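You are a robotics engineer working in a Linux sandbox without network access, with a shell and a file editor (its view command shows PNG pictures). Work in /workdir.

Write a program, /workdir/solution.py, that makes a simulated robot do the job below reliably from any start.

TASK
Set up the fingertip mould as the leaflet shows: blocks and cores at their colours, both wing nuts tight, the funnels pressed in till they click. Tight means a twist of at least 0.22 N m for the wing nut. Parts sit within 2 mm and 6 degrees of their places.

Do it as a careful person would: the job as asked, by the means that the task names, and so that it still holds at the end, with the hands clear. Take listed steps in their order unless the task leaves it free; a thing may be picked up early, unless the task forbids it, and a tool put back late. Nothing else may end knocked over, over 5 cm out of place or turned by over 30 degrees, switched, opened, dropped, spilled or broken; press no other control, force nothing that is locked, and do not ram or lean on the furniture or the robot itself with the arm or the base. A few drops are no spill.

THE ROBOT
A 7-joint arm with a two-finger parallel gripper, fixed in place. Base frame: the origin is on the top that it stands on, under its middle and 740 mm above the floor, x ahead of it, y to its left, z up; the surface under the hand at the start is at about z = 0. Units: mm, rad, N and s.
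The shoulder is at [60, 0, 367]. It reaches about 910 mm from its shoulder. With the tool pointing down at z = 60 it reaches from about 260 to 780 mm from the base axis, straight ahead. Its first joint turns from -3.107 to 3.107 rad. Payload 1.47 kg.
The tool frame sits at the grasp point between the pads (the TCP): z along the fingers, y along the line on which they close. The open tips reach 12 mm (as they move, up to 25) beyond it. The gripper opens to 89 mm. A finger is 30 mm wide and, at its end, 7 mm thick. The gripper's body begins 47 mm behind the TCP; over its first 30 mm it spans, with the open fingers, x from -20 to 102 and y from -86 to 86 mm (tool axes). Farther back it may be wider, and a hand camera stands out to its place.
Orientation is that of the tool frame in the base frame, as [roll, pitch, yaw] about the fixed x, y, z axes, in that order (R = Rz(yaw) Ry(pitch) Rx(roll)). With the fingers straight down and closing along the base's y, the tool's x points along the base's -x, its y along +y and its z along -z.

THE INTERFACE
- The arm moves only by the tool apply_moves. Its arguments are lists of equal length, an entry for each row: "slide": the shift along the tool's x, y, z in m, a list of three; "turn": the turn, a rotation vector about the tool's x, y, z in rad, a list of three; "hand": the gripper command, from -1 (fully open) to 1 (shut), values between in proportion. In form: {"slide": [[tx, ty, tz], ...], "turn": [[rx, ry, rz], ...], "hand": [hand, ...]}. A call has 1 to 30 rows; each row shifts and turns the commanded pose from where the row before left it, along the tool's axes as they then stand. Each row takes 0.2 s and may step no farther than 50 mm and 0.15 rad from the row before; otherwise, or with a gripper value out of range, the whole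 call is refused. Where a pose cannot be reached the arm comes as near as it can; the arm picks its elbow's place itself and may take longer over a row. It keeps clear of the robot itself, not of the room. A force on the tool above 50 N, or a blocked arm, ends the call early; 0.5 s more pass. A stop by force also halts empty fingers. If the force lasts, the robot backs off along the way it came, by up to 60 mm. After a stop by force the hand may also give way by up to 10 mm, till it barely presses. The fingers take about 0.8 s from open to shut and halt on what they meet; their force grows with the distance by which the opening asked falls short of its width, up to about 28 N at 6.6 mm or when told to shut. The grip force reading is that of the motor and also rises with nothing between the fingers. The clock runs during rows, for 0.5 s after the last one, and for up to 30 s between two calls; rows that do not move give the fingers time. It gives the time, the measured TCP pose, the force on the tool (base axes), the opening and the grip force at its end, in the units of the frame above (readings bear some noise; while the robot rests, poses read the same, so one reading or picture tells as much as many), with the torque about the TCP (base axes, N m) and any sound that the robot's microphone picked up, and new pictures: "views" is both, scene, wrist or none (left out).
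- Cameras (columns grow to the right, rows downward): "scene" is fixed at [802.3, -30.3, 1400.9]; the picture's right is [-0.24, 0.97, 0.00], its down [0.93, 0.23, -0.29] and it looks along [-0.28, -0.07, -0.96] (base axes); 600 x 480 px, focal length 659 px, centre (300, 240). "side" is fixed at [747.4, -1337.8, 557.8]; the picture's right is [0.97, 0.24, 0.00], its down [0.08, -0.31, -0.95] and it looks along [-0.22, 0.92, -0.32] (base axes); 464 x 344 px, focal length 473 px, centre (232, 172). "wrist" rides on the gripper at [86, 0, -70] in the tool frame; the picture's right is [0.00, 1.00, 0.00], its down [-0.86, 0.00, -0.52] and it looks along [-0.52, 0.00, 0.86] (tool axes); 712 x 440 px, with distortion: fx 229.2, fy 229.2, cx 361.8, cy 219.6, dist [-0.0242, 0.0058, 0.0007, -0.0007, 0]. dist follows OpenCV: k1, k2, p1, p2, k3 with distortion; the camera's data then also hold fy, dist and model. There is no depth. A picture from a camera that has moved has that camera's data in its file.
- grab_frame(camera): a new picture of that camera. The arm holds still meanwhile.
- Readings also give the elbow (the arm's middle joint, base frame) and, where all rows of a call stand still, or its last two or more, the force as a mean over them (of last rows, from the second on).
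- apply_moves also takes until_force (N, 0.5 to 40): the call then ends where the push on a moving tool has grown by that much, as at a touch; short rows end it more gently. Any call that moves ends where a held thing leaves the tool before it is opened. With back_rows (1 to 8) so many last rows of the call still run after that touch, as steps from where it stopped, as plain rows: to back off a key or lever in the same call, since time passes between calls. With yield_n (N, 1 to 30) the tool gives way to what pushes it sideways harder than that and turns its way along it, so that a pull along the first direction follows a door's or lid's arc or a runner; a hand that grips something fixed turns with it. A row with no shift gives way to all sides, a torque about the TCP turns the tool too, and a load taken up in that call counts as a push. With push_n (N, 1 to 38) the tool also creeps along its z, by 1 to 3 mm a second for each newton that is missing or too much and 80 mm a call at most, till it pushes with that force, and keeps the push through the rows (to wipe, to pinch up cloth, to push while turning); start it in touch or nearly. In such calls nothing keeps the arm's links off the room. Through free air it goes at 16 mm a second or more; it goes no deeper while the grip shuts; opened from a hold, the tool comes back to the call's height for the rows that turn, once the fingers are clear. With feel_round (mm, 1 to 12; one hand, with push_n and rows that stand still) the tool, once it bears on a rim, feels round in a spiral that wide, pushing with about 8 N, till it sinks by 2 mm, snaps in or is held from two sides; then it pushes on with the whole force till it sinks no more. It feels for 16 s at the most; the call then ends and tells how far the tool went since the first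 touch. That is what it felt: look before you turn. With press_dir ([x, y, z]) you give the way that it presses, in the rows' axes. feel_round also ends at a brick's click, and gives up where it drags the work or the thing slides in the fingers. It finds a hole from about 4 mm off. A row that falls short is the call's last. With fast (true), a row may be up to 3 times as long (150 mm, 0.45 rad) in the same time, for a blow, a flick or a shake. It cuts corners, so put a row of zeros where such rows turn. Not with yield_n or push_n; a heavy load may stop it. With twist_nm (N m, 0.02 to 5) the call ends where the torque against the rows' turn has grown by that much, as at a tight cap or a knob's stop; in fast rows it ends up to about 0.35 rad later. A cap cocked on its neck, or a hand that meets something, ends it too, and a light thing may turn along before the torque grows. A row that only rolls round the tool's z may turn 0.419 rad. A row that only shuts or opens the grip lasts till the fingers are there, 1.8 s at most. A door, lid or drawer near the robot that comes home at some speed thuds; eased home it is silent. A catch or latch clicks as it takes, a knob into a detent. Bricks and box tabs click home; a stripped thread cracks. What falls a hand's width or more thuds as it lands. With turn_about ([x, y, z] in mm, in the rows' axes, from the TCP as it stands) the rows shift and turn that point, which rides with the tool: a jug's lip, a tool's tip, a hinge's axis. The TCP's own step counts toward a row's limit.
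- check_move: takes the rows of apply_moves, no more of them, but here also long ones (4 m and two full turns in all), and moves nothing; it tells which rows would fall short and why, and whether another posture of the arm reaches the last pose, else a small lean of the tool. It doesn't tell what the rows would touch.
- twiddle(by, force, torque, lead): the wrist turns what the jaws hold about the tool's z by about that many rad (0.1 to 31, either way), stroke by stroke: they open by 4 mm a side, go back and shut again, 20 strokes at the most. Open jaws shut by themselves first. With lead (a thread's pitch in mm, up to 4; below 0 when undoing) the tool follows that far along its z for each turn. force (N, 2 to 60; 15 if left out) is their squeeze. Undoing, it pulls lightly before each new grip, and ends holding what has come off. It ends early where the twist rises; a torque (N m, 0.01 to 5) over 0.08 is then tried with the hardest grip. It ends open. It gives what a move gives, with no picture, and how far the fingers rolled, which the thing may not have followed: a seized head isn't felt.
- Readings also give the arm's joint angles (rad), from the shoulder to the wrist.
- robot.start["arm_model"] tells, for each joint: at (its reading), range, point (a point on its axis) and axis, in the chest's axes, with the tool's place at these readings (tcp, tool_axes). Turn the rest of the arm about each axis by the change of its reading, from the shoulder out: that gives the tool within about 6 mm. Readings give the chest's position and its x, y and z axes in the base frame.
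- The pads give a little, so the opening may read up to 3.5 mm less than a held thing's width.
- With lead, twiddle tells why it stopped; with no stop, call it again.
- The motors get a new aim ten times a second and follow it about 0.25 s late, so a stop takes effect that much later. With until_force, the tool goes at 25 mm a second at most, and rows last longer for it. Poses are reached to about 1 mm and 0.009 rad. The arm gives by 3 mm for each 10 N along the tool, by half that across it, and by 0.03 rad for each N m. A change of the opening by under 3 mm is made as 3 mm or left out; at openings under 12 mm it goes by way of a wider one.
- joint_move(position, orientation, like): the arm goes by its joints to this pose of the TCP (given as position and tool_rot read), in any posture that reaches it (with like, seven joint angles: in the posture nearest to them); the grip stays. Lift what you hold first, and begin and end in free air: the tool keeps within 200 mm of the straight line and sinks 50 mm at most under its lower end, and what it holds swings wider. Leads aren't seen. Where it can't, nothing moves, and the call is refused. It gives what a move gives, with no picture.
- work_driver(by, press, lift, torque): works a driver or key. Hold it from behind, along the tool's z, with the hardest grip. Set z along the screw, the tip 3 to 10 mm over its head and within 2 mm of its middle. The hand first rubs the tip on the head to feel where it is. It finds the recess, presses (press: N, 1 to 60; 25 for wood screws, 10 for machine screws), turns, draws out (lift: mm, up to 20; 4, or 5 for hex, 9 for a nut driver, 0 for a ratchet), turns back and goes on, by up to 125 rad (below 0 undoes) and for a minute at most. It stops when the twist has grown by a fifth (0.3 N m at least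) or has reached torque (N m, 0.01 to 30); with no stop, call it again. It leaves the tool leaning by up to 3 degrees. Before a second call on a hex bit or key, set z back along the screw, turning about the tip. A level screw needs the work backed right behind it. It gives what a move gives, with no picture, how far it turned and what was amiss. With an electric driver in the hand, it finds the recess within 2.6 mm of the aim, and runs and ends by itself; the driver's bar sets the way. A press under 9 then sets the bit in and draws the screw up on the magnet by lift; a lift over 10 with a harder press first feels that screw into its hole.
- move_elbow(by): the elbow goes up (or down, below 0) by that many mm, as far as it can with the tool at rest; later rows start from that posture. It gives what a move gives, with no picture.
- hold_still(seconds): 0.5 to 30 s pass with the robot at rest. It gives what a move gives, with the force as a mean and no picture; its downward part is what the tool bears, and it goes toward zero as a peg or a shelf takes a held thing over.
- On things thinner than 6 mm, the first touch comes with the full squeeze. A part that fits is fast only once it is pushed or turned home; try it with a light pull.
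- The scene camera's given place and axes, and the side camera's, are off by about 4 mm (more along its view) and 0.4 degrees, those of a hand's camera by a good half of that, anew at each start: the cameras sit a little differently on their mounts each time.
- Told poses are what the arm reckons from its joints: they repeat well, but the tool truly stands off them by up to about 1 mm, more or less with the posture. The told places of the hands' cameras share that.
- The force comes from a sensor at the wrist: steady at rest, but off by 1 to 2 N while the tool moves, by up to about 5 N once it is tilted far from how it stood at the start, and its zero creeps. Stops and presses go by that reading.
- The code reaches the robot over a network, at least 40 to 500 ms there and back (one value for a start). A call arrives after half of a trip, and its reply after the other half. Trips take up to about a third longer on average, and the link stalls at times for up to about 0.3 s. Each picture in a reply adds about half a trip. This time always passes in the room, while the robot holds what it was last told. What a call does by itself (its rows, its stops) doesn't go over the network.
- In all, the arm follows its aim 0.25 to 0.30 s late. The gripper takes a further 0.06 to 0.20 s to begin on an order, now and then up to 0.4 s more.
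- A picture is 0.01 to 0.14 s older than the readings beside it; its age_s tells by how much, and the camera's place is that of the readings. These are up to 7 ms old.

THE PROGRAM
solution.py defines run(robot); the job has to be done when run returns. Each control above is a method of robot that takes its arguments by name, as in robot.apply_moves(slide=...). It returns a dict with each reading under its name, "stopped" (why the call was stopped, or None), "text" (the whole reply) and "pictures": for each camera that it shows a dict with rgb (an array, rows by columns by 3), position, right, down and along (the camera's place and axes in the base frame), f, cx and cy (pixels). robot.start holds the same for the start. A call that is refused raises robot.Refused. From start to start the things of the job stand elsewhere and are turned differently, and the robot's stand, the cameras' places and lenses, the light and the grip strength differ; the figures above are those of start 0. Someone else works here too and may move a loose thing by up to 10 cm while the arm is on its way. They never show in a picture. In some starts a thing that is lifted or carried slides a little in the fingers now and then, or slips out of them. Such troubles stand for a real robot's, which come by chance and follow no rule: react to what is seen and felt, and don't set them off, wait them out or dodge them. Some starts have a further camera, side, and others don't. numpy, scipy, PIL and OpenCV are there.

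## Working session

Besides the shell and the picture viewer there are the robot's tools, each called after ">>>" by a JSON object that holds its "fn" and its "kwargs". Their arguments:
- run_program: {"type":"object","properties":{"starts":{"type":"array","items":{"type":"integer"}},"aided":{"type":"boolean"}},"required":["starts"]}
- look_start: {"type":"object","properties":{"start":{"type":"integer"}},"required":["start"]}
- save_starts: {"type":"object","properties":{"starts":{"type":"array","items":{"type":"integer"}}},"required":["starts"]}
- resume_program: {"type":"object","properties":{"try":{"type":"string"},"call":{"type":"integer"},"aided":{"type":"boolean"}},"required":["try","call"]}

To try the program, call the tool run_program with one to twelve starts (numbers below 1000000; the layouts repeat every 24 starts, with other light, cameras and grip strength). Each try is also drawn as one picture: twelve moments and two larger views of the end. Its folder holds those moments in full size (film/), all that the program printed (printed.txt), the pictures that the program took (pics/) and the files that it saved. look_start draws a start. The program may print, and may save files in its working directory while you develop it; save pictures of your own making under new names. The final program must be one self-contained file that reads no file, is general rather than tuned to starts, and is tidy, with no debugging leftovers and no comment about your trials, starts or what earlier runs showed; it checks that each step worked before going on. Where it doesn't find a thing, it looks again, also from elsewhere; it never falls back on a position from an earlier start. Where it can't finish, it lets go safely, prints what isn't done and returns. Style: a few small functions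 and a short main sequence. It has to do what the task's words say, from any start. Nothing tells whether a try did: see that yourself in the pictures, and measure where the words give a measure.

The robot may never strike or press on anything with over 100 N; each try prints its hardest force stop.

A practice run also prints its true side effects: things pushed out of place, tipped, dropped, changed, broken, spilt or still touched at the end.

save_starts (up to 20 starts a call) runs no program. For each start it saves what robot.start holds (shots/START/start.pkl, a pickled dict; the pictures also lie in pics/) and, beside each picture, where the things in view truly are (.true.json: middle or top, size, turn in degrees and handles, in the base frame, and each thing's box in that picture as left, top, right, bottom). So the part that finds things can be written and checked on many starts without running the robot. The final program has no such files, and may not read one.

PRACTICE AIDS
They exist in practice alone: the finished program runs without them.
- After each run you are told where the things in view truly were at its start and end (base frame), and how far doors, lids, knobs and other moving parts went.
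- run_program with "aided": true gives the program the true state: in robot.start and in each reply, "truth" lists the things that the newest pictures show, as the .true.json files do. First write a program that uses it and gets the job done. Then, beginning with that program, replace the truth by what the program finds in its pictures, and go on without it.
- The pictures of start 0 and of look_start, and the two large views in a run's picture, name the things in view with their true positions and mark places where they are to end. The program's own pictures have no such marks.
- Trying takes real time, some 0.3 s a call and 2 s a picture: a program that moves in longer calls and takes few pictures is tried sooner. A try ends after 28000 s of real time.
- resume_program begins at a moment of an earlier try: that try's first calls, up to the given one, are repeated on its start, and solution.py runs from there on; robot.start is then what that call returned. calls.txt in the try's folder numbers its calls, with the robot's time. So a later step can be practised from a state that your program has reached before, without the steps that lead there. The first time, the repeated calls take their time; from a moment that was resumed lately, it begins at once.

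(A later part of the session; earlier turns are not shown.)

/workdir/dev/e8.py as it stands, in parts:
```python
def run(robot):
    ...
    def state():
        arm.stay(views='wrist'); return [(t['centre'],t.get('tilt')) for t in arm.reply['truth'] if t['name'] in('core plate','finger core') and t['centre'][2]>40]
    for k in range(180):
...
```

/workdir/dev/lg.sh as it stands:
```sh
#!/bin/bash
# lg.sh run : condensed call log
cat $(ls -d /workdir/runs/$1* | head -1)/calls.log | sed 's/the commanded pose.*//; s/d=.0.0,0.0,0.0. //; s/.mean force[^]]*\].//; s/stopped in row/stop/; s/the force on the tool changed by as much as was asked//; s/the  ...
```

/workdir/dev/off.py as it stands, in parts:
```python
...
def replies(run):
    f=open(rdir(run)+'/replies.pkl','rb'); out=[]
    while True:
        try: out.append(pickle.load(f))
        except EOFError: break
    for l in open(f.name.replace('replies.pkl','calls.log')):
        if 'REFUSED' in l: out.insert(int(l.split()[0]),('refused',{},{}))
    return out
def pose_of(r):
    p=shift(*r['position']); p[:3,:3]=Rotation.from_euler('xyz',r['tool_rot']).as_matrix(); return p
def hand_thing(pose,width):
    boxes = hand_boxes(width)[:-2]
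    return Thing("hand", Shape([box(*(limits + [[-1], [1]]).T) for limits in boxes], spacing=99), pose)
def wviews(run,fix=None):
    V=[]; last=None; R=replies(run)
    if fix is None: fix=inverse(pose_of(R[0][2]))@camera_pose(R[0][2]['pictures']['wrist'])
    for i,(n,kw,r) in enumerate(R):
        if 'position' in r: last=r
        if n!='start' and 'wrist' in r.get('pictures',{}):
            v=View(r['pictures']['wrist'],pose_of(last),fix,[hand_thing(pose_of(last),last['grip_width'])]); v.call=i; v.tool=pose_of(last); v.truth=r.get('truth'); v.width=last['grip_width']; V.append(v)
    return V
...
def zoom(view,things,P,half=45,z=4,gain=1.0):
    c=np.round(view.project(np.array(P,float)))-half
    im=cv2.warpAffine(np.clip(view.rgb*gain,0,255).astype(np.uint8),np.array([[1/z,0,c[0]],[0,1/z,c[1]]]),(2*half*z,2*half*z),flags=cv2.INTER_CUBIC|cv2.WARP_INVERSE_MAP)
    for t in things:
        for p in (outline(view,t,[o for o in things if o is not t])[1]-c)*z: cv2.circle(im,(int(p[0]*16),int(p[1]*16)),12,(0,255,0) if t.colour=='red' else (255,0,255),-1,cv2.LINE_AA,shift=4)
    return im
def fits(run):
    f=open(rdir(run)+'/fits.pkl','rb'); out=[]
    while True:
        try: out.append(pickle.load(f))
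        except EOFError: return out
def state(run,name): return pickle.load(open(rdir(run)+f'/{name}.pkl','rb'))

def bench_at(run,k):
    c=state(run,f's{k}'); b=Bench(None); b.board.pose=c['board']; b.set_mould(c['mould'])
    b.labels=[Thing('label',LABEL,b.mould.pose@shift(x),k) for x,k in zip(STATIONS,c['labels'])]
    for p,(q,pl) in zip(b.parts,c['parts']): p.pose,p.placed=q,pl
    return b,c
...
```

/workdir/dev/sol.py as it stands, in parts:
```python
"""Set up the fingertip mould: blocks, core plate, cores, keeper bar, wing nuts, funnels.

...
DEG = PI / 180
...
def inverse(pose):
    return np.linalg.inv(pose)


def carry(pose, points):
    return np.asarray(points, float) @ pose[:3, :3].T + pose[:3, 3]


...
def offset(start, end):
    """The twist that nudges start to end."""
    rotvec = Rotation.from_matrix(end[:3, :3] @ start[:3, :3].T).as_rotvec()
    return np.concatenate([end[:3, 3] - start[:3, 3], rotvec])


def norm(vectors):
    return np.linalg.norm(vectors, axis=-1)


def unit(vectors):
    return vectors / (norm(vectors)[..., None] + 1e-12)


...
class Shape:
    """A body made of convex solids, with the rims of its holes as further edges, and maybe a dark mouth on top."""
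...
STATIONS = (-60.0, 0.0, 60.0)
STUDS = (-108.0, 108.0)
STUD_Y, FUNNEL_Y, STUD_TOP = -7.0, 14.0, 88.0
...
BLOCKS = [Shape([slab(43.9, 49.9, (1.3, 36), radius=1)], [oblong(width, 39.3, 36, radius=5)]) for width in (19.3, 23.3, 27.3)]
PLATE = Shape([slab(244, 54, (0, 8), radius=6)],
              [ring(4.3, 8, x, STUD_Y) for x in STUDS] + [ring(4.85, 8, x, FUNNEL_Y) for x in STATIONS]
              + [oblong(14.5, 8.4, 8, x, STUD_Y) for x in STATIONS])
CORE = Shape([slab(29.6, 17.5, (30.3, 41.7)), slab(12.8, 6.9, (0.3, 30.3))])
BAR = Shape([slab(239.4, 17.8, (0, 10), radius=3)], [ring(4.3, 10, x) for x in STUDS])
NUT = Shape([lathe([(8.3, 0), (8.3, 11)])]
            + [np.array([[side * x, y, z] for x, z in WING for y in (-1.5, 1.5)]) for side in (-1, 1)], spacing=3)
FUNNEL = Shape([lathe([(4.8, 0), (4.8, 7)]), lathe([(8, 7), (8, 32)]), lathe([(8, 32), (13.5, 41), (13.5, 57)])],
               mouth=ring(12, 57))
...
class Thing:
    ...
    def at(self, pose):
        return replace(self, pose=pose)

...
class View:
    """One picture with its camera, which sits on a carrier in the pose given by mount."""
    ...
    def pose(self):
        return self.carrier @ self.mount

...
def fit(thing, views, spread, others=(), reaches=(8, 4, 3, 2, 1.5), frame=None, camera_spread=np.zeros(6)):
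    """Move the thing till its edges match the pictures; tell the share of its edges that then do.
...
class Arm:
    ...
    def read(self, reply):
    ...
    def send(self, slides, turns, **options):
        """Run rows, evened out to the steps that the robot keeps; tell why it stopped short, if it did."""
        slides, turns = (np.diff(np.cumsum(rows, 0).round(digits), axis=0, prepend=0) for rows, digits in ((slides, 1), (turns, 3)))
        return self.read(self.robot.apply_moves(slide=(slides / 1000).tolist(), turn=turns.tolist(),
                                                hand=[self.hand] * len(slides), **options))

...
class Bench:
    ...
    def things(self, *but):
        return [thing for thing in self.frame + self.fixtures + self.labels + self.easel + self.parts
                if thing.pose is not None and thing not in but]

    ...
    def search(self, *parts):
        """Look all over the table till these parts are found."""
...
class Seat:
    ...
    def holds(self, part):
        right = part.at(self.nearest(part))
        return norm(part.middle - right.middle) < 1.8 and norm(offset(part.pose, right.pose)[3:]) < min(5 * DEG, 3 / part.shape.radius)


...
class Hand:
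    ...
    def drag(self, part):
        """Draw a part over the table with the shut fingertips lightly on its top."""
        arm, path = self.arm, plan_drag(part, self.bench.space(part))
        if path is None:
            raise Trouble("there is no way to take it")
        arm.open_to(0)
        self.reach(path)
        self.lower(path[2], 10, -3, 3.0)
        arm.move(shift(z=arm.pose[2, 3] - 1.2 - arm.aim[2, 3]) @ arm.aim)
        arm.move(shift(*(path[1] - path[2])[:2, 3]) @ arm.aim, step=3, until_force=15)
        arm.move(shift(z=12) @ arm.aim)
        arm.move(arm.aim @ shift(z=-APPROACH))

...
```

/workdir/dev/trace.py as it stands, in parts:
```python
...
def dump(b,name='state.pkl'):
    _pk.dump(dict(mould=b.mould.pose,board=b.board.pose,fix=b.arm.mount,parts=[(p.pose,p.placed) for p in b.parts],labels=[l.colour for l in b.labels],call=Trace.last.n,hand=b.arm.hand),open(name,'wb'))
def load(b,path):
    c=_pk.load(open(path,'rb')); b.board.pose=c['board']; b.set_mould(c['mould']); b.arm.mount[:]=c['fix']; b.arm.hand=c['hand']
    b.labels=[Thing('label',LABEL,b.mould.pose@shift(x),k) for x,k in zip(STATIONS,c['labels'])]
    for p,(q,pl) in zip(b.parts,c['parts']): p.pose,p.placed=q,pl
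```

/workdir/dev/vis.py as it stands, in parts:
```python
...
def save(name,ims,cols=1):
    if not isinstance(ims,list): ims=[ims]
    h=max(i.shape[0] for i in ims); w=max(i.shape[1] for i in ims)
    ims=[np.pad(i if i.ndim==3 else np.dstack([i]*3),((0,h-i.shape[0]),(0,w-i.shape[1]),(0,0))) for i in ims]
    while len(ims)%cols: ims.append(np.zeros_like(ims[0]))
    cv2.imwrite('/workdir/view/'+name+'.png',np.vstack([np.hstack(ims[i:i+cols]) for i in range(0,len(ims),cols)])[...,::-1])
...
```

```bash
cd /workdir/dev; cat > t10.py <<'E'
"dataset of in-hand looks: pick look + later looks"
from off import *
import os
names={'block':'cavity block','core':'finger core','plate':'core plate','bar':'keeper bar','nut':'wing nut','funnel':'pouring funnel'}
out=[]
for d in sorted(glob.glob('/workdir/runs/03[1-3]_*')+glob.glob('/workdir/runs/04[1-9]_*')):
    run=os.path.basename(d)
    if not os.path.exists(d+'/s1.pkl'): continue
    R=replies(run); F=fits(run); fix=state(run,'s1')['fix']; last=None; cur=None
    steps=sorted((state(run,f's{k}')['call'],k) for k in range(1,60) if os.path.exists(d+f'/s{k}.pkl'))
    for i,(n,name,p0,p1,q) in enumerate(F):
        if name!='load': last=name; pose=p1; lastn=n; continue
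        if i+1<len(F) and F[i+1][1]=='load' and F[i+1][0]==n:
            r=R[n][2]; T=pose_of(r)
            first=F[i-1][1]!='load' and R[n-1][1].get('hand',[0])[-1]==1 and R[n-2][1].get('until_force')==6
            if first: cur=dict(run=run,name=last,looks=[],step=max(k for c,k in steps if c<n),fix=fix,origin=pose); out.append(cur)
            if cur is None: continue
            tr=[t for t in r.get('truth',[]) if t['name']==names[cur['name'].split()[-1]]]
            tr=min(tr,key=lambda t:norm(np.array(t['centre'])-T[:3,3]),default=None)
            cur['looks'].append(dict(call=n,T=T,p0=p0,still=p1,qs=q,slid=F[i+1][3],ql=F[i+1][4],truth=tr,pic=r['pictures']['wrist'],width=r['grip_width']))
    print(run,len(out),flush=True)
pickle.dump(out,open('holds.pkl','wb'))
E
python3 t10.py | tail -1; ls -la holds.pkl; cat > t9.py <<'E'
from off import *
H=pickle.load(open('holds.pkl','rb'))
np.set_printoptions(precision=1,suppress=True,linewidth=200)
shape={'block':BLOCKS[0],'core':CORE,'plate':PLATE,'bar':BAR,'nut':NUT,'funnel':FUNNEL}
n=0
for h in H:
    if len(h['looks'])<2: continue
    a,b=h['looks'][:2]; S=shape[h['name'].split()[-1]]; n+=1
    if not a['truth'] or not b['truth']: continue
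    held=inverse(a['T'])@a['p0']
    da=carry(inverse(a['T']),a['truth']['centre'])-carry(held,S.middle); db=carry(inverse(b['T']),b['truth']['centre'])-carry(held,S.middle)
    et=np.degrees(np.arccos(np.clip((b['T']@held)[2,2],-1,1))); acc=b['qs']+.12<b['ql']
    real=norm(db-da)>1.7 or abs(et-b['truth']['tilt'])>1.6
    if real or acc:
        tw=offset(inverse(b['T'])@b['p0'],inverse(b['T'])@b['slid']); dm=carry(inverse(b['T'])@b['slid'],S.middle)-carry(inverse(b['T'])@b['p0'],S.middle)
        print(h['run'][:3],h['run'][9:],b['call'],h['name'].split()[-1][:4],'R' if real else '-','A' if acc else '-',db-da,'tilt',round(et),b['truth']['tilt'],'| %.2f %.2f'%(b['qs'],b['ql']),dm,round(tw[4]/DEG,1),'g',(-b['T'][2,:3]))
print(n)
E
python3 t9.py
```

```text
041_start7 335
-rw-r--r-- 1 agent agent 626060300 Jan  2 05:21 holds.pkl
032 0 185 core R - [-0.4 -1.4 -0.4] tilt 0 8 | 0.43 0.45 [ 0.5 -0.1 -0.3] 0.3 g [0. 0. 1.]
032 1 140 core - A [ 1.  -0.9  0.2] tilt 0 0 | 0.54 0.69 [ 1.4  0.1 -0.5] 4.6 g [ 0. -0.  1.]
032 1 164 core R A [0.3 0.5 0.2] tilt 0 5 | 0.47 0.64 [ 0.4 -0.1 -0.5] -0.3 g [-0.3 -0.   1. ]
032 1 214 bar R - [ 1.   0.5 -0.3] tilt 0 2 | 1.00 1.00 [1.  0.1 0.5] -0.7 g [-0.8 -0.   0.6]
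032 1 237 nut R - [1.7 0.3 0.8] tilt 90 90 | 0.70 0.65 [ 0.2  0.1 -0.3] 0.8 g [-0.  0.  1.]
032 1 319 nut - A [ 0.2  0.6 -0.6] tilt 90 89 | 0.69 0.82 [ 1.4 -0.2 -1.3] -1.0 g [-0.3 -0.   1. ]
032 1 381 nut R - [-0.3  1.   0.5] tilt 90 88 | 0.82 0.84 [ 0.1 -0.1  0. ] 0.3 g [0.1 0.  1. ]
032 12 36 bloc R A [ 1.  -0.6  5.2] tilt 0 0 | 0.15 0.91 [0.9 0.  5.2] 0.6 g [-0. -0.  1.]
032 12 89 bloc R A [-1.1  0.7  4.4] tilt 0 4 | 0.17 0.40 [ 1.5 -0.   2.3] 4.3 g [0.3 0.  1. ]
032 12 244 bar R - [-1.5  0.1 -0.6] tilt 0 4 | 0.79 0.78 [0. 0. 1.] 0.5 g [-0. -0.  1.]
032 12 268 nut R A [ 3.3 -0.4 -1.6] tilt 0 2 | 0.19 0.57 [ 1.8 -0.   1.1] 4.9 g [-0.9  0.   0.5]
032 12 504 funn R - [-1.4  1.  -0.2] tilt 0 0 | 0.71 0.70 [-0.7 -0.   0.7] -0.3 g [ 0.9 -0.   0.5]
032 12 577 funn R - [ 1.2  1.3 -0.4] tilt 0 2 | 0.74 0.77 [-0.  -0.1  0.2] -0.2 g [ 0.9 -0.   0.5]
032 16 165 core R - [-1.  -1.5  0. ] tilt 0 0 | 0.89 0.86 [-1.  -0.   0.8] -0.4 g [0. 0. 1.]
032 16 215 bar R - [ 1.9 -0.2  0.3] tilt 0 2 | 0.87 0.86 [-0.   0.  -0.2] -0.2 g [ 0. -0.  1.]
032 16 238 nut R - [-0.7 -0.3  0. ] tilt 25 22 | 0.82 0.86 [-0.4  0.1  0.4] 1.4 g [-0.8  0.   0.5]
032 16 257 nut R - [ 1.5  0.9 -0. ] tilt 0 0 | 0.78 0.75 [-0.8  0.   0.9] 0.6 g [-0.  0.  1.]
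032 16 299 nut R A [ 0.3 -0.9 -0.7] tilt 9 39 | 0.49 0.75 [-1.3  0.1  1.3] -11.0 g [-1.   0.   0.3]
032 16 318 nut R A [ 0.7  2.2 -0.6] tilt 90 91 | 0.69 0.88 [ 1.2 -0.1 -1. ] -2.9 g [-0.1 -0.   1. ]
032 16 343 nut R - [ 0.4  0.2 -0.2] tilt 90 86 | 0.62 0.72 [ 2.4 -0.3 -2.1] -1.0 g [-0.3 -0.   1. ]
032 16 446 nut - A [-0.3  0.  -0.2] tilt 90 90 | 0.66 0.83 [ 1.9 -0.1 -1.6] -2.1 g [-0.3 -0.   1. ]
032 2 137 core R A [ 0.7 -0.7  4. ] tilt 0 0 | 0.14 0.86 [0.1 0.  4.7] 1.2 g [ 0. -0.  1.]
032 2 186 core R A [ 0.4 -0.   4.1] tilt 0 0 | 0.14 0.82 [-1.   0.   4.9] 1.4 g [ 0. -0.  1.]
032 2 210 bar R - [-0.  -1.3  0.7] tilt 0 6 | 0.84 0.85 [ 0.  -0.1  0.7] 0.4 g [ 0. -0.  1.]
032 2 541 funn R - [-0.4 -0.7  1.5] tilt 81 78 | 0.66 0.73 [-1.4 -0.1  1.6] 0.6 g [-0.7  0.2  0.7]
032 2 569 funn R A [-0.3 -0.6  1.1] tilt 0 5 | 0.39 0.94 [ 0.9 -0.   0.7] 5.0 g [-0.9 -0.   0.5]
032 20 160 core R A [ 0.6 -1.   0.2] tilt 0 6 | 0.42 0.57 [-1.2  0.4  1.4] 0.8 g [ 0.1 -0.   1. ]
032 20 212 bar R - [-0.4 -1.   0.5] tilt 0 5 | 0.81 0.83 [ 0.1 -0.1  1.6] 1.0 g [ 0. -0.  1.]
032 20 246 nut - A [-0.1 -0.1 -0. ] tilt 90 90 | 0.69 0.82 [ 0.1 -0.1 -0.6] 3.3 g [0. 0. 1.]
032 20 264 nut - A [-1.  -0.4  0. ] tilt 90 91 | 0.65 0.80 [ 1.6  0.1 -1.4] -3.4 g [-0.3  0.   1. ]
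032 20 282 nut - A [-0.3  0.6  0.1] tilt 90 90 | 0.57 0.71 [ 1.3 -0.1 -0.9] -3.2 g [-0.3 -0.   1. ]
032 20 300 nut R A [-0.2 -0.1  0.2] tilt 90 87 | 0.55 0.82 [0.  0.4 0.5] -5.8 g [-0.3 -0.   1. ]
032 20 336 nut - A [-0.5 -0.7  0.8] tilt 90 90 | 0.58 0.77 [ 0.9  0.2 -0.6] -4.3 g [-0.2 -0.   1. ]
032 20 354 nut R A [ 1.1  0.3 -0.2] tilt 90 88 | 0.59 0.86 [ 0.4  0.5 -0. ] -6.9 g [-0.3 -0.   1. ]
032 20 410 nut R - [-0.8 -0.  -0.7] tilt 90 92 | 0.63 0.74 [ 0.7  0.1 -0.3] -3.4 g [-0.3 -0.   1. ]
032 4 76 bloc R A [-7.6  0.3 18.8] tilt 0 8 | 0.17 0.33 [ 3.5  0.1 -1.2] 6.9 g [-0.5 -0.   0.9]
032 4 188 core R A [0.  1.2 3.5] tilt 0 0 | 0.18 0.61 [ 1.  -0.   1.4] 0.3 g [-0.  0.  1.]
032 4 238 core - A [ 0.2 -0.1 -0. ] tilt 0 0 | 0.54 0.79 [-1.4  0.   1.6] 1.6 g [-0.  0.  1.]
032 4 281 bar R - [-0.4  0.6 -0.4] tilt 0 5 | 0.89 0.88 [-0.  -0.   0.8] 0.3 g [0. 0. 1.]
032 4 322 nut R - [ 0.5 -0.4  0.5] tilt 90 92 | 0.72 0.75 [ 0.2  0.1 -0.1] -0.5 g [-0.2  0.   1. ]
032 4 340 nut R A [ 0.4 -0.1 -0.5] tilt 90 88 | 0.66 0.81 [0.5 0.1 0.1] 2.0 g [-0.3  0.   1. ]
032 4 394 nut R - [ 0.1 -0.3  0.1] tilt 90 88 | 0.76 0.80 [ 1.2  0.  -1.5] 1.9 g [-0.3 -0.   1. ]
032 4 412 nut - A [ 0.7  0.5 -0. ] tilt 90 89 | 0.51 0.75 [ 2.8  0.  -3.2] -3.4 g [-0.3 -0.   1. ]
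032 4 431 nut R - [-0.  -0.7 -0.6] tilt 73 99 | 0.70 0.76 [ 0.2 -0.  -0.1] -2.5 g [-0.2  0.   1. ]
032 4 467 nut R A [-0.9 -0.6  0.5] tilt 90 88 | 0.68 0.83 [ 1.8 -0.2 -1.5] -2.1 g [-0.3  0.   1. ]
032 4 503 nut R - [-0.6 -0.8 -0.4] tilt 90 86 | 0.67 0.70 [ 1.7  0.2 -1.5] -2.5 g [-0.3 -0.   1. ]
032 9 133 core R - [ 0.2 -0.2  0.3] tilt 0 3 | 0.65 0.76 [-0.9  0.4  1.1] 0.8 g [-0. -0.  1.]
032 9 204 bar R - [-0.1  0.3  0.2] tilt 0 4 | 0.80 0.81 [0.  0.  0.3] 0.1 g [-0. -0.  1.]
032 9 234 nut R - [0.5 1.7 0.4] tilt 25 24 | 0.33 0.39 [ 0.9 -0.  -0.1] -2.3 g [-0.8  0.   0.5]
032 9 275 nut R A [ 0.6 -0.2  0. ] tilt 90 88 | 0.60 0.75 [ 1.6  0.1 -2. ] 2.3 g [-0.  0.  1.]
032 9 311 nut R A [0.1 0.5 0.3] tilt 90 87 | 0.49 0.77 [ 1.5 -0.2 -0.9] -2.5 g [-0.3 -0.   1. ]
032 9 347 nut R - [-0.1  0.4 -0.2] tilt 90 88 | 0.75 0.70 [ 0.2 -0.1 -0.4] 0.4 g [-0.3 -0.   1. ]
032 9 365 nut R A [ 0.4  0.2 -0.1] tilt 90 88 | 0.67 0.81 [ 1.5 -0.2 -1.8] 0.9 g [-0.4 -0.   0.9]
032 9 383 nut R A [ 0.5  0.1 -0.3] tilt 90 88 | 0.57 0.78 [ 1.9 -0.2 -1.5] -2.0 g [-0.2 -0.   1. ]
032 9 401 nut R - [-0.1  0.3 -0. ] tilt 90 88 | 0.77 0.81 [ 0.2  0.  -0.1] -1.0 g [-0.3 -0.   1. ]
032 9 419 nut R - [0.7 0.2 0.1] tilt 90 88 | 0.66 0.64 [ 0.  -0.  -0.2] 0.7 g [-0.3  0.   1. ]
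032 9 437 nut - A [-0.7  0.4  0. ] tilt 90 89 | 0.57 0.77 [ 2.3  0.  -1.9] -2.9 g [-0.3 -0.   1. ]
032 9 458 nut R - [ 0.2 -0.1  0.1] tilt 6 30 | 0.74 0.68 [ 0.7 -0.  -1.1] -1.6 g [-1.   0.   0.2]
033 1 302 nut R A [-0.7 -2.4  0.2] tilt 3 3 | 0.59 0.72 [ 0.8  0.1 -0.6] -2.9 g [ 0.9 -0.   0.5]
033 1 505 funn R - [0.3 1.7 0.6] tilt 0 0 | 0.99 0.97 [ 0.3 -0.  -0.3] 0.0 g [-0.8 -0.   0.6]
033 1 553 funn R - [-1.4 -0.9  0.3] tilt 81 81 | 0.79 0.79 [ 0.7  0.  -0.6] 0.6 g [ 0.2 -0.   1. ]
033 1 578 funn R - [ 0.4  2.3 -0.1] tilt 0 0 | 0.99 0.99 [ 0.5  0.  -0.2] 0.5 g [-0.9  0.   0.5]
033 1 675 funn R - [ 0.1  1.9 -0.5] tilt 0 0 | 0.97 0.98 [ 0.4 -0.  -0.3] 0.3 g [-0.9  0.   0.5]
033 2 94 bloc R A [-0.1  1.1  4.9] tilt 0 0 | 0.15 0.95 [-0. -0.  5.] -0.1 g [ 0. -0.  1.]
033 20 195 core R A [ 0.1 -0.1  0.3] tilt 0 2 | 0.53 0.75 [-0.9  0.   1.3] 2.6 g [0.1 0.  1. ]
033 20 220 core R - [-0.4  0.5  0.3] tilt 0 2 | 0.64 0.69 [-2.  -0.   1.8] -1.3 g [-0.1  0.   1. ]
033 20 247 core R A [ 0.3 -0.  -0.8] tilt 1 4 | 0.44 0.65 [-2.7  0.2  1.6] -2.7 g [-0.  0.  1.]
033 20 280 core R - [-0.2  0.3 -0. ] tilt 0 2 | 0.59 0.69 [-2.3 -0.2  1.4] -2.6 g [-0.  0.  1.]
033 20 310 core R - [ 0.6 -0.5 -0.5] tilt 0 3 | 0.75 0.81 [-0.4  0.1  0.2] -0.4 g [0.3 0.  1. ]
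033 20 335 core R A [-1.2  0.3 -0.1] tilt 0 3 | 0.57 0.81 [ 0.1 -0.   0.4] 3.1 g [ 0.1 -0.   1. ]
033 20 371 core R A [-0.5  1.2 -0.5] tilt 2 5 | 0.31 0.81 [-3.1  0.2  6. ] 6.3 g [-0.3  0.   1. ]
033 20 423 core R A [ 0.6  0.4 -0.1] tilt 0 2 | 0.59 0.77 [0.2 0.  1.2] 4.5 g [-0.4 -0.   0.9]
033 20 450 core R - [-0.5 -0.1 -0.7] tilt 0 3 | 0.59 0.68 [-0.3  0.3  0.3] 0.3 g [ 0. -0.  1.]
033 9 131 bloc R A [-0.1 -0.7  2.2] tilt 0 4 | 0.39 0.77 [-0.1  0.   2.2] 3.8 g [-0.4  0.   0.9]
033 9 261 bar R - [ 0.4 -0.   0.2] tilt 0 2 | 0.85 0.86 [ 0.  -0.   0.5] 0.2 g [ 0. -0.  1.]
033 9 291 nut R A [2.6 0.7 0. ] tilt 25 23 | 0.24 0.86 [ 0.8 -0.   1.4] 1.8 g [-0.8  0.   0.5]
033 9 465 nut R - [-0.9 -0.5 -0.8] tilt 90 92 | 0.50 0.57 [ 1.2 -0.1 -1.3] 1.6 g [0. 0. 1.]
041 10 88 bloc R - [-0.4  1.8  0.1] tilt 0 0 | 0.89 0.90 [ 0.2  0.1 -0.2] 0.1 g [-0.1 -0.   1. ]
041 10 188 core R A [-0.5 -0.4  2.9] tilt 0 5 | 0.49 0.61 [ 0.7 -0.1  2. ] 4.0 g [-0.1 -0.   1. ]
041 10 384 nut R - [-1.1 -1.3 -0. ] tilt 0 0 | 0.82 0.79 [-0.3 -0.   0.2] -0.1 g [-0. -0.  1.]
041 10 660 funn R - [-1.4 -0.1 -1.2] tilt 0 0 | 0.93 0.91 [ 0.2 -0.   0.2] 0.6 g [-0.9  0.   0.5]
041 11 37 bloc R - [ 0.6 -1.6 -0.5] tilt 0 0 | 0.90 0.91 [-0.1  0.   0.1] -0.0 g [0. 0. 1.]
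041 11 165 core - A [ 0.8  0.9 -0.1] tilt 0 0 | 0.67 0.83 [-1.   0.   1.3] 1.8 g [-0.4 -0.   0.9]
041 11 190 core - A [-1.3  0.1 -0.2] tilt 0 0 | 0.35 0.49 [-0.1  0.  -0.4] -3.0 g [-0.  0.  1.]
041 13 38 bloc R - [ 1.6  1.3 -0.1] tilt 0 0 | 0.83 0.83 [-0.1  0.   0.1] -0.0 g [0. 0. 1.]
041 13 64 bloc R - [ 0.2  2.3 -0.1] tilt 0 0 | 0.88 0.88 [ 0.4 -0.  -0.4] 0.4 g [-0.4 -0.   0.9]
041 13 88 bloc R - [ 1.5  0.9 -0.4] tilt 0 0 | 0.75 0.77 [ 0. -0. -0.] -0.2 g [0. 0. 1.]
041 13 139 core - A [0.5 0.2 0.3] tilt 0 0 | 0.64 0.78 [-1.7  0.   1.9] 3.2 g [-0.  0.  1.]
041 13 162 core R - [-1.7  1.1  0.4] tilt 0 1 | 0.66 0.71 [-1.2 -0.1  1.6] 1.4 g [-0.3  0.   1. ]
041 13 255 nut R - [1.6 1.  0.2] tilt 0 1 | 0.66 0.67 [-0.9 -0.   0.9] -1.1 g [-0. -0.  1.]
041 13 491 funn R - [-1.7  0.4 -1.1] tilt 0 1 | 0.88 0.88 [ 0.2 -0.  -0. ] 0.8 g [-0.9  0.   0.5]
041 13 535 funn R - [ 2.2 -1.3  0.1] tilt 0 1 | 0.84 0.86 [-0.4 -0.1  0.9] 0.0 g [0.8 0.  0.6]
041 14 171 core R A [-0.9 -0.1  3.5] tilt 0 0 | 0.15 0.80 [-1.1  0.   4.8] -0.6 g [-0.  0.  1.]
041 14 194 core - A [-1.  -1.  -0.7] tilt 0 0 | 0.58 0.71 [-0.8 -0.   0.9] 1.2 g [-0.  0.  1.]
041 14 218 bar R - [-1.8 -0.3  0.1] tilt 0 1 | 0.64 0.67 [-0.2 -0.2  1.9] 0.9 g [-0.1 -0.   1. ]
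041 14 564 funn R - [ 4.5 -0.7  5.9] tilt 81 133 | 0.08 0.18 [-1.8 -0.  -2.7] -2.3 g [ 0.1 -0.   1. ]
041 14 624 funn R - [ 1.7 -0.  -0.7] tilt 80 81 | 0.75 0.76 [-0.5 -0.   0.5] -0.4 g [0. 0. 1.]
041 3 101 bloc R A [-0.7  0.9  1.2] tilt 0 178 | 0.27 0.50 [ 0.6  0.2 -0.6] 1.7 g [0.5 0.  0.9]
041 3 172 bloc R A [ 0.  -0.6  3.8] tilt 0 0 | 0.12 0.81 [ 0.  -0.1  4.1] -0.4 g [-0.  0.  1.]
041 3 200 plat R A [-0.9 -0.3  4.4] tilt 0 0 | 0.28 0.85 [-1.4 -0.   5. ] 0.3 g [-0.1 -0.   1. ]
041 3 225 core - A [ 0.3 -0.3  0.1] tilt 0 0 | 0.55 0.80 [-2.6  0.   2.6] 1.6 g [-0.1 -0.   1. ]
041 3 302 bar R - [ 0.4 -0.6  0.1] tilt 0 3 | 0.82 0.83 [ 0.  -0.1  1. ] 0.6 g [ 0. -0.  1.]
041 3 329 nut - A [ 0.2 -0.7 -0. ] tilt 32 32 | 0.67 0.83 [-1.4 -0.   1.4] -1.0 g [-0.8 -0.   0.5]
041 3 350 nut R A [ 0.3 -0.8 -1.5] tilt 0 0 | 0.49 0.71 [-0.7  0.  -0.9] -0.1 g [-0. -0.  1.]
041 3 375 nut R A [1.3 1.  0.7] tilt 0 3 | 0.32 0.59 [ 0.7 -0.   1.1] 5.0 g [-0.9 -0.   0.5]
041 3 715 funn - A [-0.1  1.1 -1.1] tilt 0 0 | 0.64 0.88 [ 0.3 -0.  -0.4] 1.7 g [-0.9  0.   0.5]
041 5 277 nut - A [-0.  -0.1  0.5] tilt 0 1 | 0.46 0.62 [ 0.5 -0.1  0.4] -2.0 g [ 0.9 -0.   0.5]
041 5 309 nut - A [0.5 0.7 0.2] tilt 0 0 | 0.61 0.77 [ 2.2  0.  -2.5] 0.5 g [-0.9  0.   0.5]
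041 6 82 bloc R A [-11.4  -0.4  14.1] tilt 0 0 | 0.13 0.25 [-3.5  0.   0.4] -6.7 g [-0.6  0.   0.8]
041 6 236 plat R A [-0.2 -0.4  3.8] tilt 0 1 | 0.32 0.72 [-0.2  0.   3.8] -0.5 g [0. 0. 1.]
041 6 261 core - A [-0.1  0.9 -0.4] tilt 0 0 | 0.61 0.73 [-0.9 -0.1  1.2] 2.6 g [-0. -0.  1.]
041 6 356 nut R A [ 2.1 -0.3  0.3] tilt 0 2 | 0.40 0.66 [ 2.6  0.1 -1.3] 3.9 g [-0.9 -0.   0.5]
041 6 383 nut R A [ 4.3 -0.6 -1.2] tilt 0 5 | 0.28 0.59 [1.5 0.1 0.9] 3.6 g [-0.9 -0.   0.5]
041 6 692 funn - A [-1.1  0.4 -0.5] tilt 0 0 | 0.55 0.68 [-1.6  0.1  2.6] 0.9 g [ 0.5 -0.   0.9]
041 7 46 bloc R A [-1.  -0.3  2.7] tilt 0 2 | 0.16 0.78 [-1.  -0.   2.9] -1.0 g [-0.  0.  1.]
041 7 107 bloc R A [-1.4  0.3  9.5] tilt 0 0 | 0.16 0.79 [-0.5 -0.   9.5] 0.3 g [ 0. -0.  1.]
041 7 160 core - A [-0.3 -0.8 -0.2] tilt 0 0 | 0.52 0.77 [-1.1 -0.   1.8] 3.8 g [-0.1 -0.   1. ]
041 7 231 bar R A [ 0.4 -0.3  2.2] tilt 0 1 | 0.55 0.88 [0.  0.  3.2] 0.2 g [ 0. -0.  1.]
041 7 287 nut - A [-0.3 -0.3  1.1] tilt 0 1 | 0.38 0.60 [0.2 0.  0.5] -4.1 g [0.9 0.  0.5]
321
```

```bash
cd /workdir/dev
cat > t11.py <<'E'
"split holds.pkl: crop-free, one file per kind"
import pickle
H=pickle.load(open('holds.pkl','rb'))
for k in ('block','core','plate','bar','nut','funnel'):
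    pickle.dump([h for h in H if h['name'].split()[-1]==k and (k!='nut' or h['run'][:3]!='032')],open(f'holds_{k}.pkl','wb'))
E
python3 t11.py; rm holds.pkl; cat > t9.py <<'E'
from off import *
H=pickle.load(open('holds_core.pkl','rb'))
ims=[]
for h in H:
    if len(h['looks'])>1 and (h['run'],h['looks'][1]['call']) in (('041_start11',190),('041_start11',165),('041_start7',160),('041_start3',225)):
        held=inverse(h['looks'][0]['T'])@h['looks'][0]['p0']
        for L in h['looks'][:2]:
            v=View(L['pic'],L['T'],h['fix'],[hand_thing(L['T'],L['width'])]); t=Thing('c',CORE,L['T']@held,h['name'].split()[0])
            ims.append(zoom(v,[t],t.middle+Z*4,45,4,1.3))
vis.save('a',ims[0::2]+ims[1::2],4)
E
python3 t9.py
```

```text
(no output)
```

View /workdir/view/a.png

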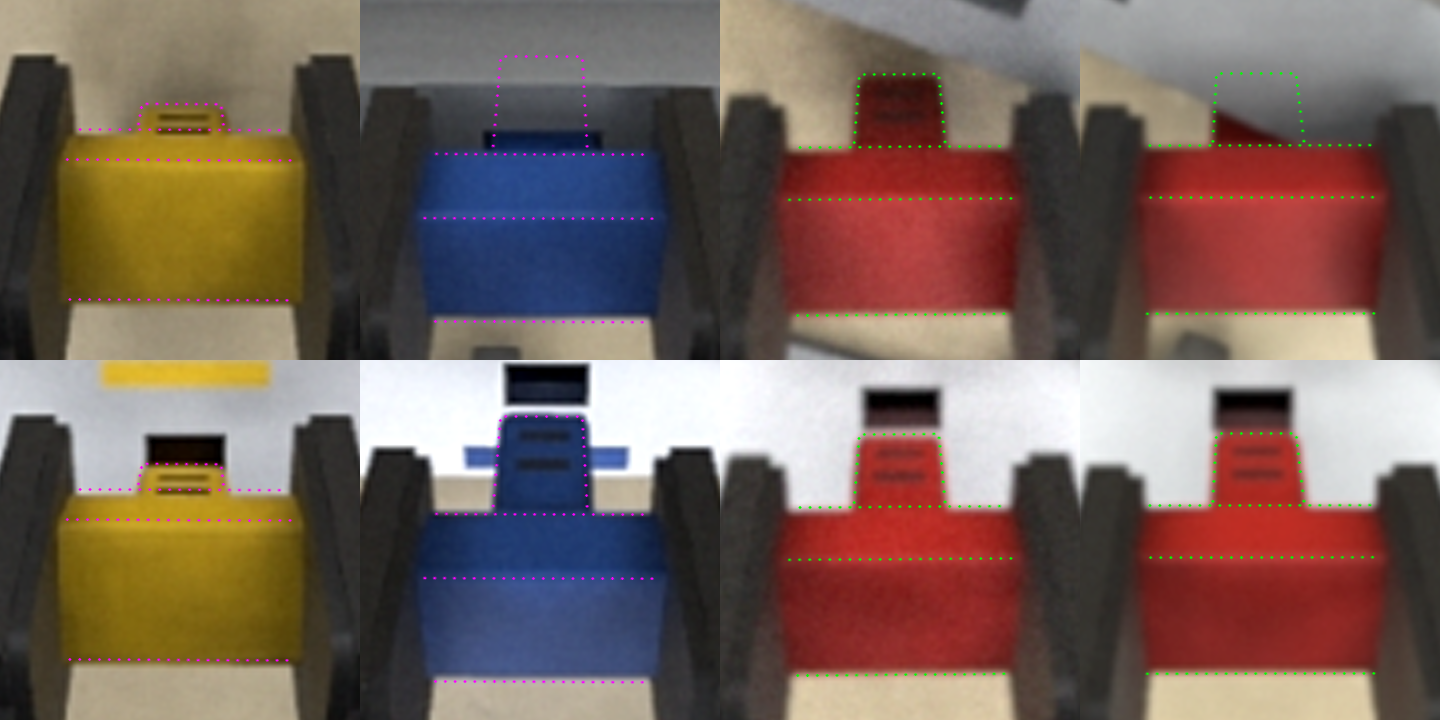

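```bash
cd /workdir/dev; cat > t12.py <<'E'
"rim hits per kind"
import glob,re,collections,sys
C=collections.Counter(); L=[]
for d in sorted(sum([glob.glob(f'/workdir/runs/{r}_*') for r in sys.argv[1:]],[])):
    name=None; q=[]; acc=False
    lines=open(d+'/calls.log').read().split('\n')
    for i,l in enumerate(lines):
        if '=====' in l: name=l.split()[-1]
        if '# plan ' in l: q=[]; acc=False
        if 'fit load' in l:
            q.append(float(l.split()[3]))
            if len(q)%2==0 and q[-2]+.12<q[-1]: acc=True
        if 'until_force=10.0' in l:
            fr='feel_round' in lines[i+2] or 'feel_round' in lines[i+1]
            C[name,acc,fr]+=1
            if fr:
                m=re.search(r'first touch: (\[.*?\])',lines[i+1]+lines[i+2]); L.append((name,acc,d[-11:].split('/')[-1],l.split()[0],m and m.group(1)))
for k in sorted(C): print(k,C[k])
for l in sorted(L): print(*l)
E
python3 t12.py 033 041 | grep -v "3_start20"
```

```text
('bar', False, False) 9
('bar', False, True) 1
('bar', True, False) 1
('block', False, False) 29
('block', False, True) 4
('block', True, False) 5
('block', True, True) 2
('core', False, False) 23
('core', False, True) 9
('core', True, False) 5
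('core', True, True) 9
('funnel', False, False) 13
('funnel', False, True) 12
('funnel', True, False) 1
('funnel', True, True) 2
('nut', False, False) 11
('nut', True, False) 8
('plate', False, False) 10
('plate', True, False) 2
bar False 033_start1 245 [0.6, 0.5, -24.8]
block False 041_start10 40 [-0.6, 0.1, 0.1]
block False 041_start14 96 [-1.4, 0.3, -10.4]
block False 041_start6 153 [5.1, -11.7, -9.1]
block False 041_start6 84 [-3.5, 4.8, -1.3]
block True 041_start6 91 [0.0, 0.4, -0.2]
block True 041_start6 98 [0.4, 0.6, -0.3]
core False 033_start2 148 [0.1, 0.0, -28.9]
core False 033_start2 279 [-1.0, 0.5, -24.0]
core False 041_start14 148 [-1.0, 0.7, 0.0]
core False 041_start5 177 [-1.0, 1.5, 0.2]
core False 041_start7 185 [-0.6, 0.1, -20.9]
core True 041_start11 167 [-1.9, 0.1, -16.1]
core True 041_start11 192 [-1.7, 0.9, -22.1]
funnel False 033_start1 507 [0.2, 1.1, -0.3]
funnel False 033_start1 580 [0.4, -0.1, -5.0]
funnel False 033_start2 752 [-1.3, -0.2, -5.3]
funnel False 041_start10 662 [-2.6, -1.6, -4.7]
funnel False 041_start13 493 [0.6, 0.4, -5.4]
funnel False 041_start14 653 [-0.5, -0.1, -5.2]
funnel False 041_start5 514 [-0.5, -0.8, -1.4]
funnel False 041_start5 577 [-0.7, 0.8, -0.1]
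funnel False 041_start6 611 [-1.3, 2.8, -5.7]
funnel False 041_start6 654 [1.3, 2.4, -5.9]
funnel False 041_start7 558 [-2.6, 0.5, 0.3]
funnel False 041_start7 603 [1.0, -2.0, -6.1]
funnel True 041_start3 717 [2.8, -6.7, -0.2]
funnel True 041_start6 694 [-1.4, 4.2, -5.8]
```

```bash
cd /workdir/dev; cat > t13.py <<'E'
"aim by the leading end: old vs new miss at the final tool pose"
from off import *
import sys
np.set_printoptions(precision=1,suppress=True,linewidth=200,floatmode='fixed',sign='+')
kind=sys.argv[1]; H=[h for h in pickle.load(open(f'holds_{kind}.pkl','rb')) if h['run'][:3] in('033','041') and h['run']!='033_start20' and len(h['looks'])>1]
S={'core':CORE,'funnel':FUNNEL,'nut':NUT,'block':BLOCKS[1]}[kind]
LEAD={'core':Shape(CORE.solids[1:]),'funnel':Shape(FUNNEL.solids[:2]),'nut':Shape(NUT.solids[:1]),'block':BLOCKS[1]}[kind]
cache={}; E=[]
for h in H:
    run=h['run']
    if run not in cache: cache={run:(replies(run),fits(run))}
    R,F=cache[run]; L=h['looks'][1]; n=L['call']
    sup=[f for f in F if f[0]==n and f[1] in('core plate','mould')]
    if not sup: continue
    b,c=bench_at(run,h['step']); support=b.plate if sup[0][1]=='core plate' else b.mould
    k=n+1
    while R[k][1].get('hand',[0])[-1]==1 and R[k][0]=='apply_moves' and 'views' not in R[k][1] and not(k>n+3 and not R[k][1].get('until_force') and not R[k][1].get('push_n')): k+=1
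    Tf=pose_of(R[k-1][2]); Tc=pose_of(R[n+3][2]); hit=any(R[j][1].get('push_n') for j in range(n,k))
    held=inverse(h['looks'][0]['T'])@h['looks'][0]['p0']; acc=L['qs']+.12<L['ql']
    if L['qs']<.3: continue
    v=View(L['pic'],L['T'],h['fix'],[hand_thing(L['T'],L['width'])]); colour={'core':h['name'].split()[0],'nut':'yellow','block':h['name'].split()[0]}.get(kind)
    part=min(b.parts,key=lambda p:1e9 if p.pose is None else norm(p.middle-carry(h['origin'],S.middle))+(0 if p.name==h['name'] else 1e6))
    whole=Thing('w',S,L['T']@held); others=b.things(part,support)
    holes={'core':[[x,STUD_Y,8] for x in STATIONS],'funnel':[[x,FUNNEL_Y,8] for x in STATIONS],'nut':[[x,STUD_Y,88] for x in STUDS],'block':[[x,0,24] for x in STATIONS]}[kind]
    hole=min(holes,key=lambda p:norm(carry(support.pose,p)-whole.pose[:3,3]))
    seen=support.at(support.pose); q1=fit(seen,[v],[1,1,.05,.0005,.0005,.002],others+[whole],(4,3,2,1.5))
    lead=Thing('l',LEAD,whole.pose,colour); q2=fit(lead,[v],[1,1,.05,.001,.001,.001],[whole],(4,3,2,1.5))
    held2=inverse(L['T'])@lead.pose
    A=np.array([L['T'][:3,0]*[1,1,0],L['T'][:3,1]*[1,1,0]]); A=unit(A)
    def miss(T,held,sp): return A@((T@held)[:3,3]-carry(sp,hole))
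    lean=np.degrees(np.arccos(min(1,-L['T'][2,2])))*np.sign(L['T'][2,0]+1e-3)
    print(run[:3],run[9:],n,'HIT' if hit else '   ','A' if acc else ' ','lean %+3.0f'%lean,'q %.2f'%q2,'touch old',miss(Tc,held,sup[0][3]),'new',miss(Tc,held2,seen.pose),*(('end old',miss(Tf,held,sup[0][3]),'new',miss(Tf,held2,seen.pose),'dz %.0f'%(Tf[2,3]-Tc[2,3])) if hit else ()))
E
python3 t13.py core
```

```text
033 1 164       lean  -0 q 0.81 touch old [+0.2 -0.1] new [-0.0 +0.1]
033 1 189       lean +15 q 0.78 touch old [-0.0 -0.1] new [-0.2 -0.0]
033 1 215       lean  -0 q 0.76 touch old [-0.4 -0.1] new [+0.2 +0.0]
033 2 146 HIT   lean  +0 q 0.73 touch old [-0.1 -0.3] new [+0.1 -0.2] end old [-0.2 -0.4] new [+0.0 -0.3] dz -29
033 2 220       lean +60 q 0.00 touch old [-0.0 -0.2] new [-0.7 +0.1]
033 2 277 HIT   lean -15 q 0.61 touch old [+0.3 -0.3] new [+0.9 -0.3] end old [+0.4 +0.2] new [+1.0 +0.2] dz -24
033 9 183       lean  +0 q 0.99 touch old [-0.3 +0.1] new [+0.4 +0.3]
033 9 208       lean  -8 q 0.78 touch old [-0.1 -0.2] new [+0.5 -0.2]
033 9 232       lean  -8 q 0.82 touch old [-0.2 -0.0] new [+0.0 +0.3]
041 10 165       lean  +0 q 0.57 touch old [+0.1 -0.4] new [+0.3 -0.2]
041 10 188     A lean  +8 q 0.42 touch old [-2.0 -0.4] new [-1.4 +0.1]
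041 10 212       lean  +0 q 0.67 touch old [+0.1 +0.2] new [-0.3 +0.5]
041 11 142       lean  +0 q 0.00 touch old [+0.1 -0.3] new [+0.1 +0.5]
041 11 165 HIT A lean +23 q 0.00 touch old [-0.6 +0.3] new [-0.8 +0.7] end old [+0.6 -0.7] new [+0.4 -0.2] dz -16
041 11 190 HIT A lean  +0 q 0.56 touch old [+1.3 -0.5] new [+2.0 -0.5] end old [-1.2 -0.0] new [-0.5 -0.0] dz -22
041 13 139     A lean  +0 q 0.93 touch old [+0.1 +0.3] new [+0.4 +0.1]
041 13 162       lean +15 q 0.81 touch old [-0.3 -0.1] new [+0.7 -0.3]
041 13 185       lean  -0 q 0.50 touch old [-0.1 -0.3] new [-0.3 -0.3]
041 14 146 HIT   lean  +0 q 0.70 touch old [+0.2 -0.3] new [+0.2 -0.2] end old [-0.9 -0.2] new [-0.9 -0.0] dz -18
041 14 194     A lean  +0 q 0.94 touch old [+0.3 -0.1] new [+0.3 -0.1]
041 3 225     A lean  +7 q 0.94 touch old [+1.2 -0.4] new [+1.7 -0.5]
041 3 254       lean  -0 q 0.95 touch old [-0.5 -0.2] new [-0.6 -0.3]
041 3 277       lean  -7 q 0.69 touch old [+0.4 +0.1] new [+0.4 +0.1]
041 5 175 HIT   lean +30 q 0.00 touch old [+0.3 -0.4] new [+0.2 -0.4] end old [+0.9 -0.8] new [+0.9 -0.8] dz -9
041 5 199       lean  -0 q 0.77 touch old [-0.6 -0.1] new [+0.3 -0.1]
041 5 223       lean  -7 q 0.77 touch old [-0.1 +0.1] new [+0.1 +0.2]
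041 6 261     A lean  +0 q 0.71 touch old [+0.1 +0.5] new [+0.3 +0.6]
041 6 285       lean +15 q 0.00 touch old [+0.2 -0.1] new [+0.6 -0.0]
041 6 308       lean -15 q 0.00 touch old [-0.1 -0.0] new [-0.0 +0.6]
041 7 160     A lean  +8 q 0.88 touch old [-0.4 +0.0] new [+0.1 -0.1]
041 7 183 HIT   lean  +0 q 0.71 touch old [+0.2 +0.3] new [-0.1 +0.3] end old [-0.3 +0.7] new [-0.6 +0.7] dz -21
041 7 208       lean  -8 q 0.60 touch old [-0.2 -0.1] new [-0.3 -0.3]
```

```bash
cd /workdir/dev; for a in "033_start2 146" "041_start14 146" "041_start7 183" "041_start5 175"; do set -- $a; echo $a; ./lg.sh $1 | sed -n "/^$(($2+2)) /,/^$(($2+5)) /p" | grep -v "#" | cut -c1-150; done; python3 - <<'E'
import sys; sys.path.insert(0,'/workdir/dev')
from off import *
for run,n in (('041_start14',150),('041_start5',179),('041_start5',579),('041_start7',560)):
    r=replies(run)[n][2]; print(run,r['stopped'],r.get('mean force'))
E
```

```text
033_start2 146
148 until_force=10.0 n=1 d=[0,0,5] h=1.0 -> [469,-110.7,111.1] [-0.2,0.4,-0.5] [-0.06,-0.03,-0.01] 30.0 
149 until_force=6.0 n=6 d=[0,0,8] h=1.0 -> [469.5,-111,106.7] [-0.2,0.2,0.1] [-0.01,0.01,-0.01] 30.0 ["stop 6: ; 
150 push_n=9 feel_round=3 press_dir=[0,0,1] n=3 h=1.0 -> [469.7,-110.8,77.9] [0,0,0.5] [0.01,0.03,-0.01] 30.0 [, 'the tool went since the first touch:
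151 until_force=12.0 n=1 h=1.0 -> [469.8,-110.9,77.9] [0.1,0.5,0.1] [-0.06,0.01,-0.01] 30.0 []
041_start14 146
148 until_force=10.0 n=1 d=[0,0,5] h=1.0 -> [468.3,-39.3,99.1] [-0.2,-0.1,0.2] [0.01,-0.04,0] 17.6 
149 until_force=6.0 n=9 d=[0,0,12] h=1.0 -> [468.3,-39.8,94.8] [-0.4,0.3,0.5] [-0.03,-0.05,0] 17.6 ["stop 6: ; 
150 push_n=9 feel_round=3 press_dir=[0,0,1] n=3 h=1.0 -> [467.6,-39.1,76.9] [-0.8,1.5,9.1] [0.08,0.07,-0.1] 17.6 [, 'the tool went since the first tou
151 n=1 h=0.37 -> [467.5,-38.7,76.8] [-0.3,0.2,0.1] [-0.03,-0.04,0] 27.5 []
041_start7 183
185 until_force=10.0 n=1 d=[0,0,5] h=1.0 -> [303.3,-370.3,101.8] [-0.2,0.7,0.2] [-0.11,-0.03,0.02] 29.6 
186 until_force=6.0 n=9 d=[0,0,12] h=1.0 -> [303.1,-370.5,98] [-0.4,0.9,0.9] [-0.09,0.02,0.02] 29.6 ["stop 7: ; 
187 push_n=9 feel_round=3 press_dir=[0,0,1] n=3 h=1.0 -> [302.6,-370.8,76.9] [-0.3,0.7,0.7] [-0.11,-0.01,0.01] 29.6 [, 'the tool went since the first 
188 n=1 h=0.1 -> [302.7,-370.9,76.9] [-0.2,0.6,0.4] [-0.1,-0.02,0.01] 39.7 []
041_start5 175
177 until_force=10.0 n=1 d=[-2.5,0,4.3] h=1.0 -> [302.9,-262,94.9] [0.9,-1,-0.1] [0.14,0.1,0.07] 17.6 
178 until_force=6.0 n=9 d=[-6,0,10.4] h=1.0 -> [302.6,-261.6,90.5] [0.7,-0.8,0.1] [0.09,0.08,0.06] 17.6 ["stop 6: ; 
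179 push_n=9 feel_round=3 press_dir=[-0.5,-0,0.87] n=3 h=1.0 -> [301.7,-260.4,81.6] [1,-1.2,0.1] [0.13,0.11,0.06] 17.6 [, 'the tool went since the fir
180 n=1 h=0.37 -> [301.6,-260.3,81.5] [0.8,-0.9,-0.1] [0.13,0.09,0.06] 28.4 []
041_start14 None [-0.5, 0.27, 7.21]
041_start5 stopped in row 3: it sank and bears again, or is held from two sides; the commanded pose is now the measured one [0.07, -0.12, 6.87]
041_start5 None [-0.38, -0.49, 7.27]
041_start7 stopped in row 3: it sank and bears again, or is held from two sides; the commanded pose is now the measured one [0.62, 1.86, 8.43]
```

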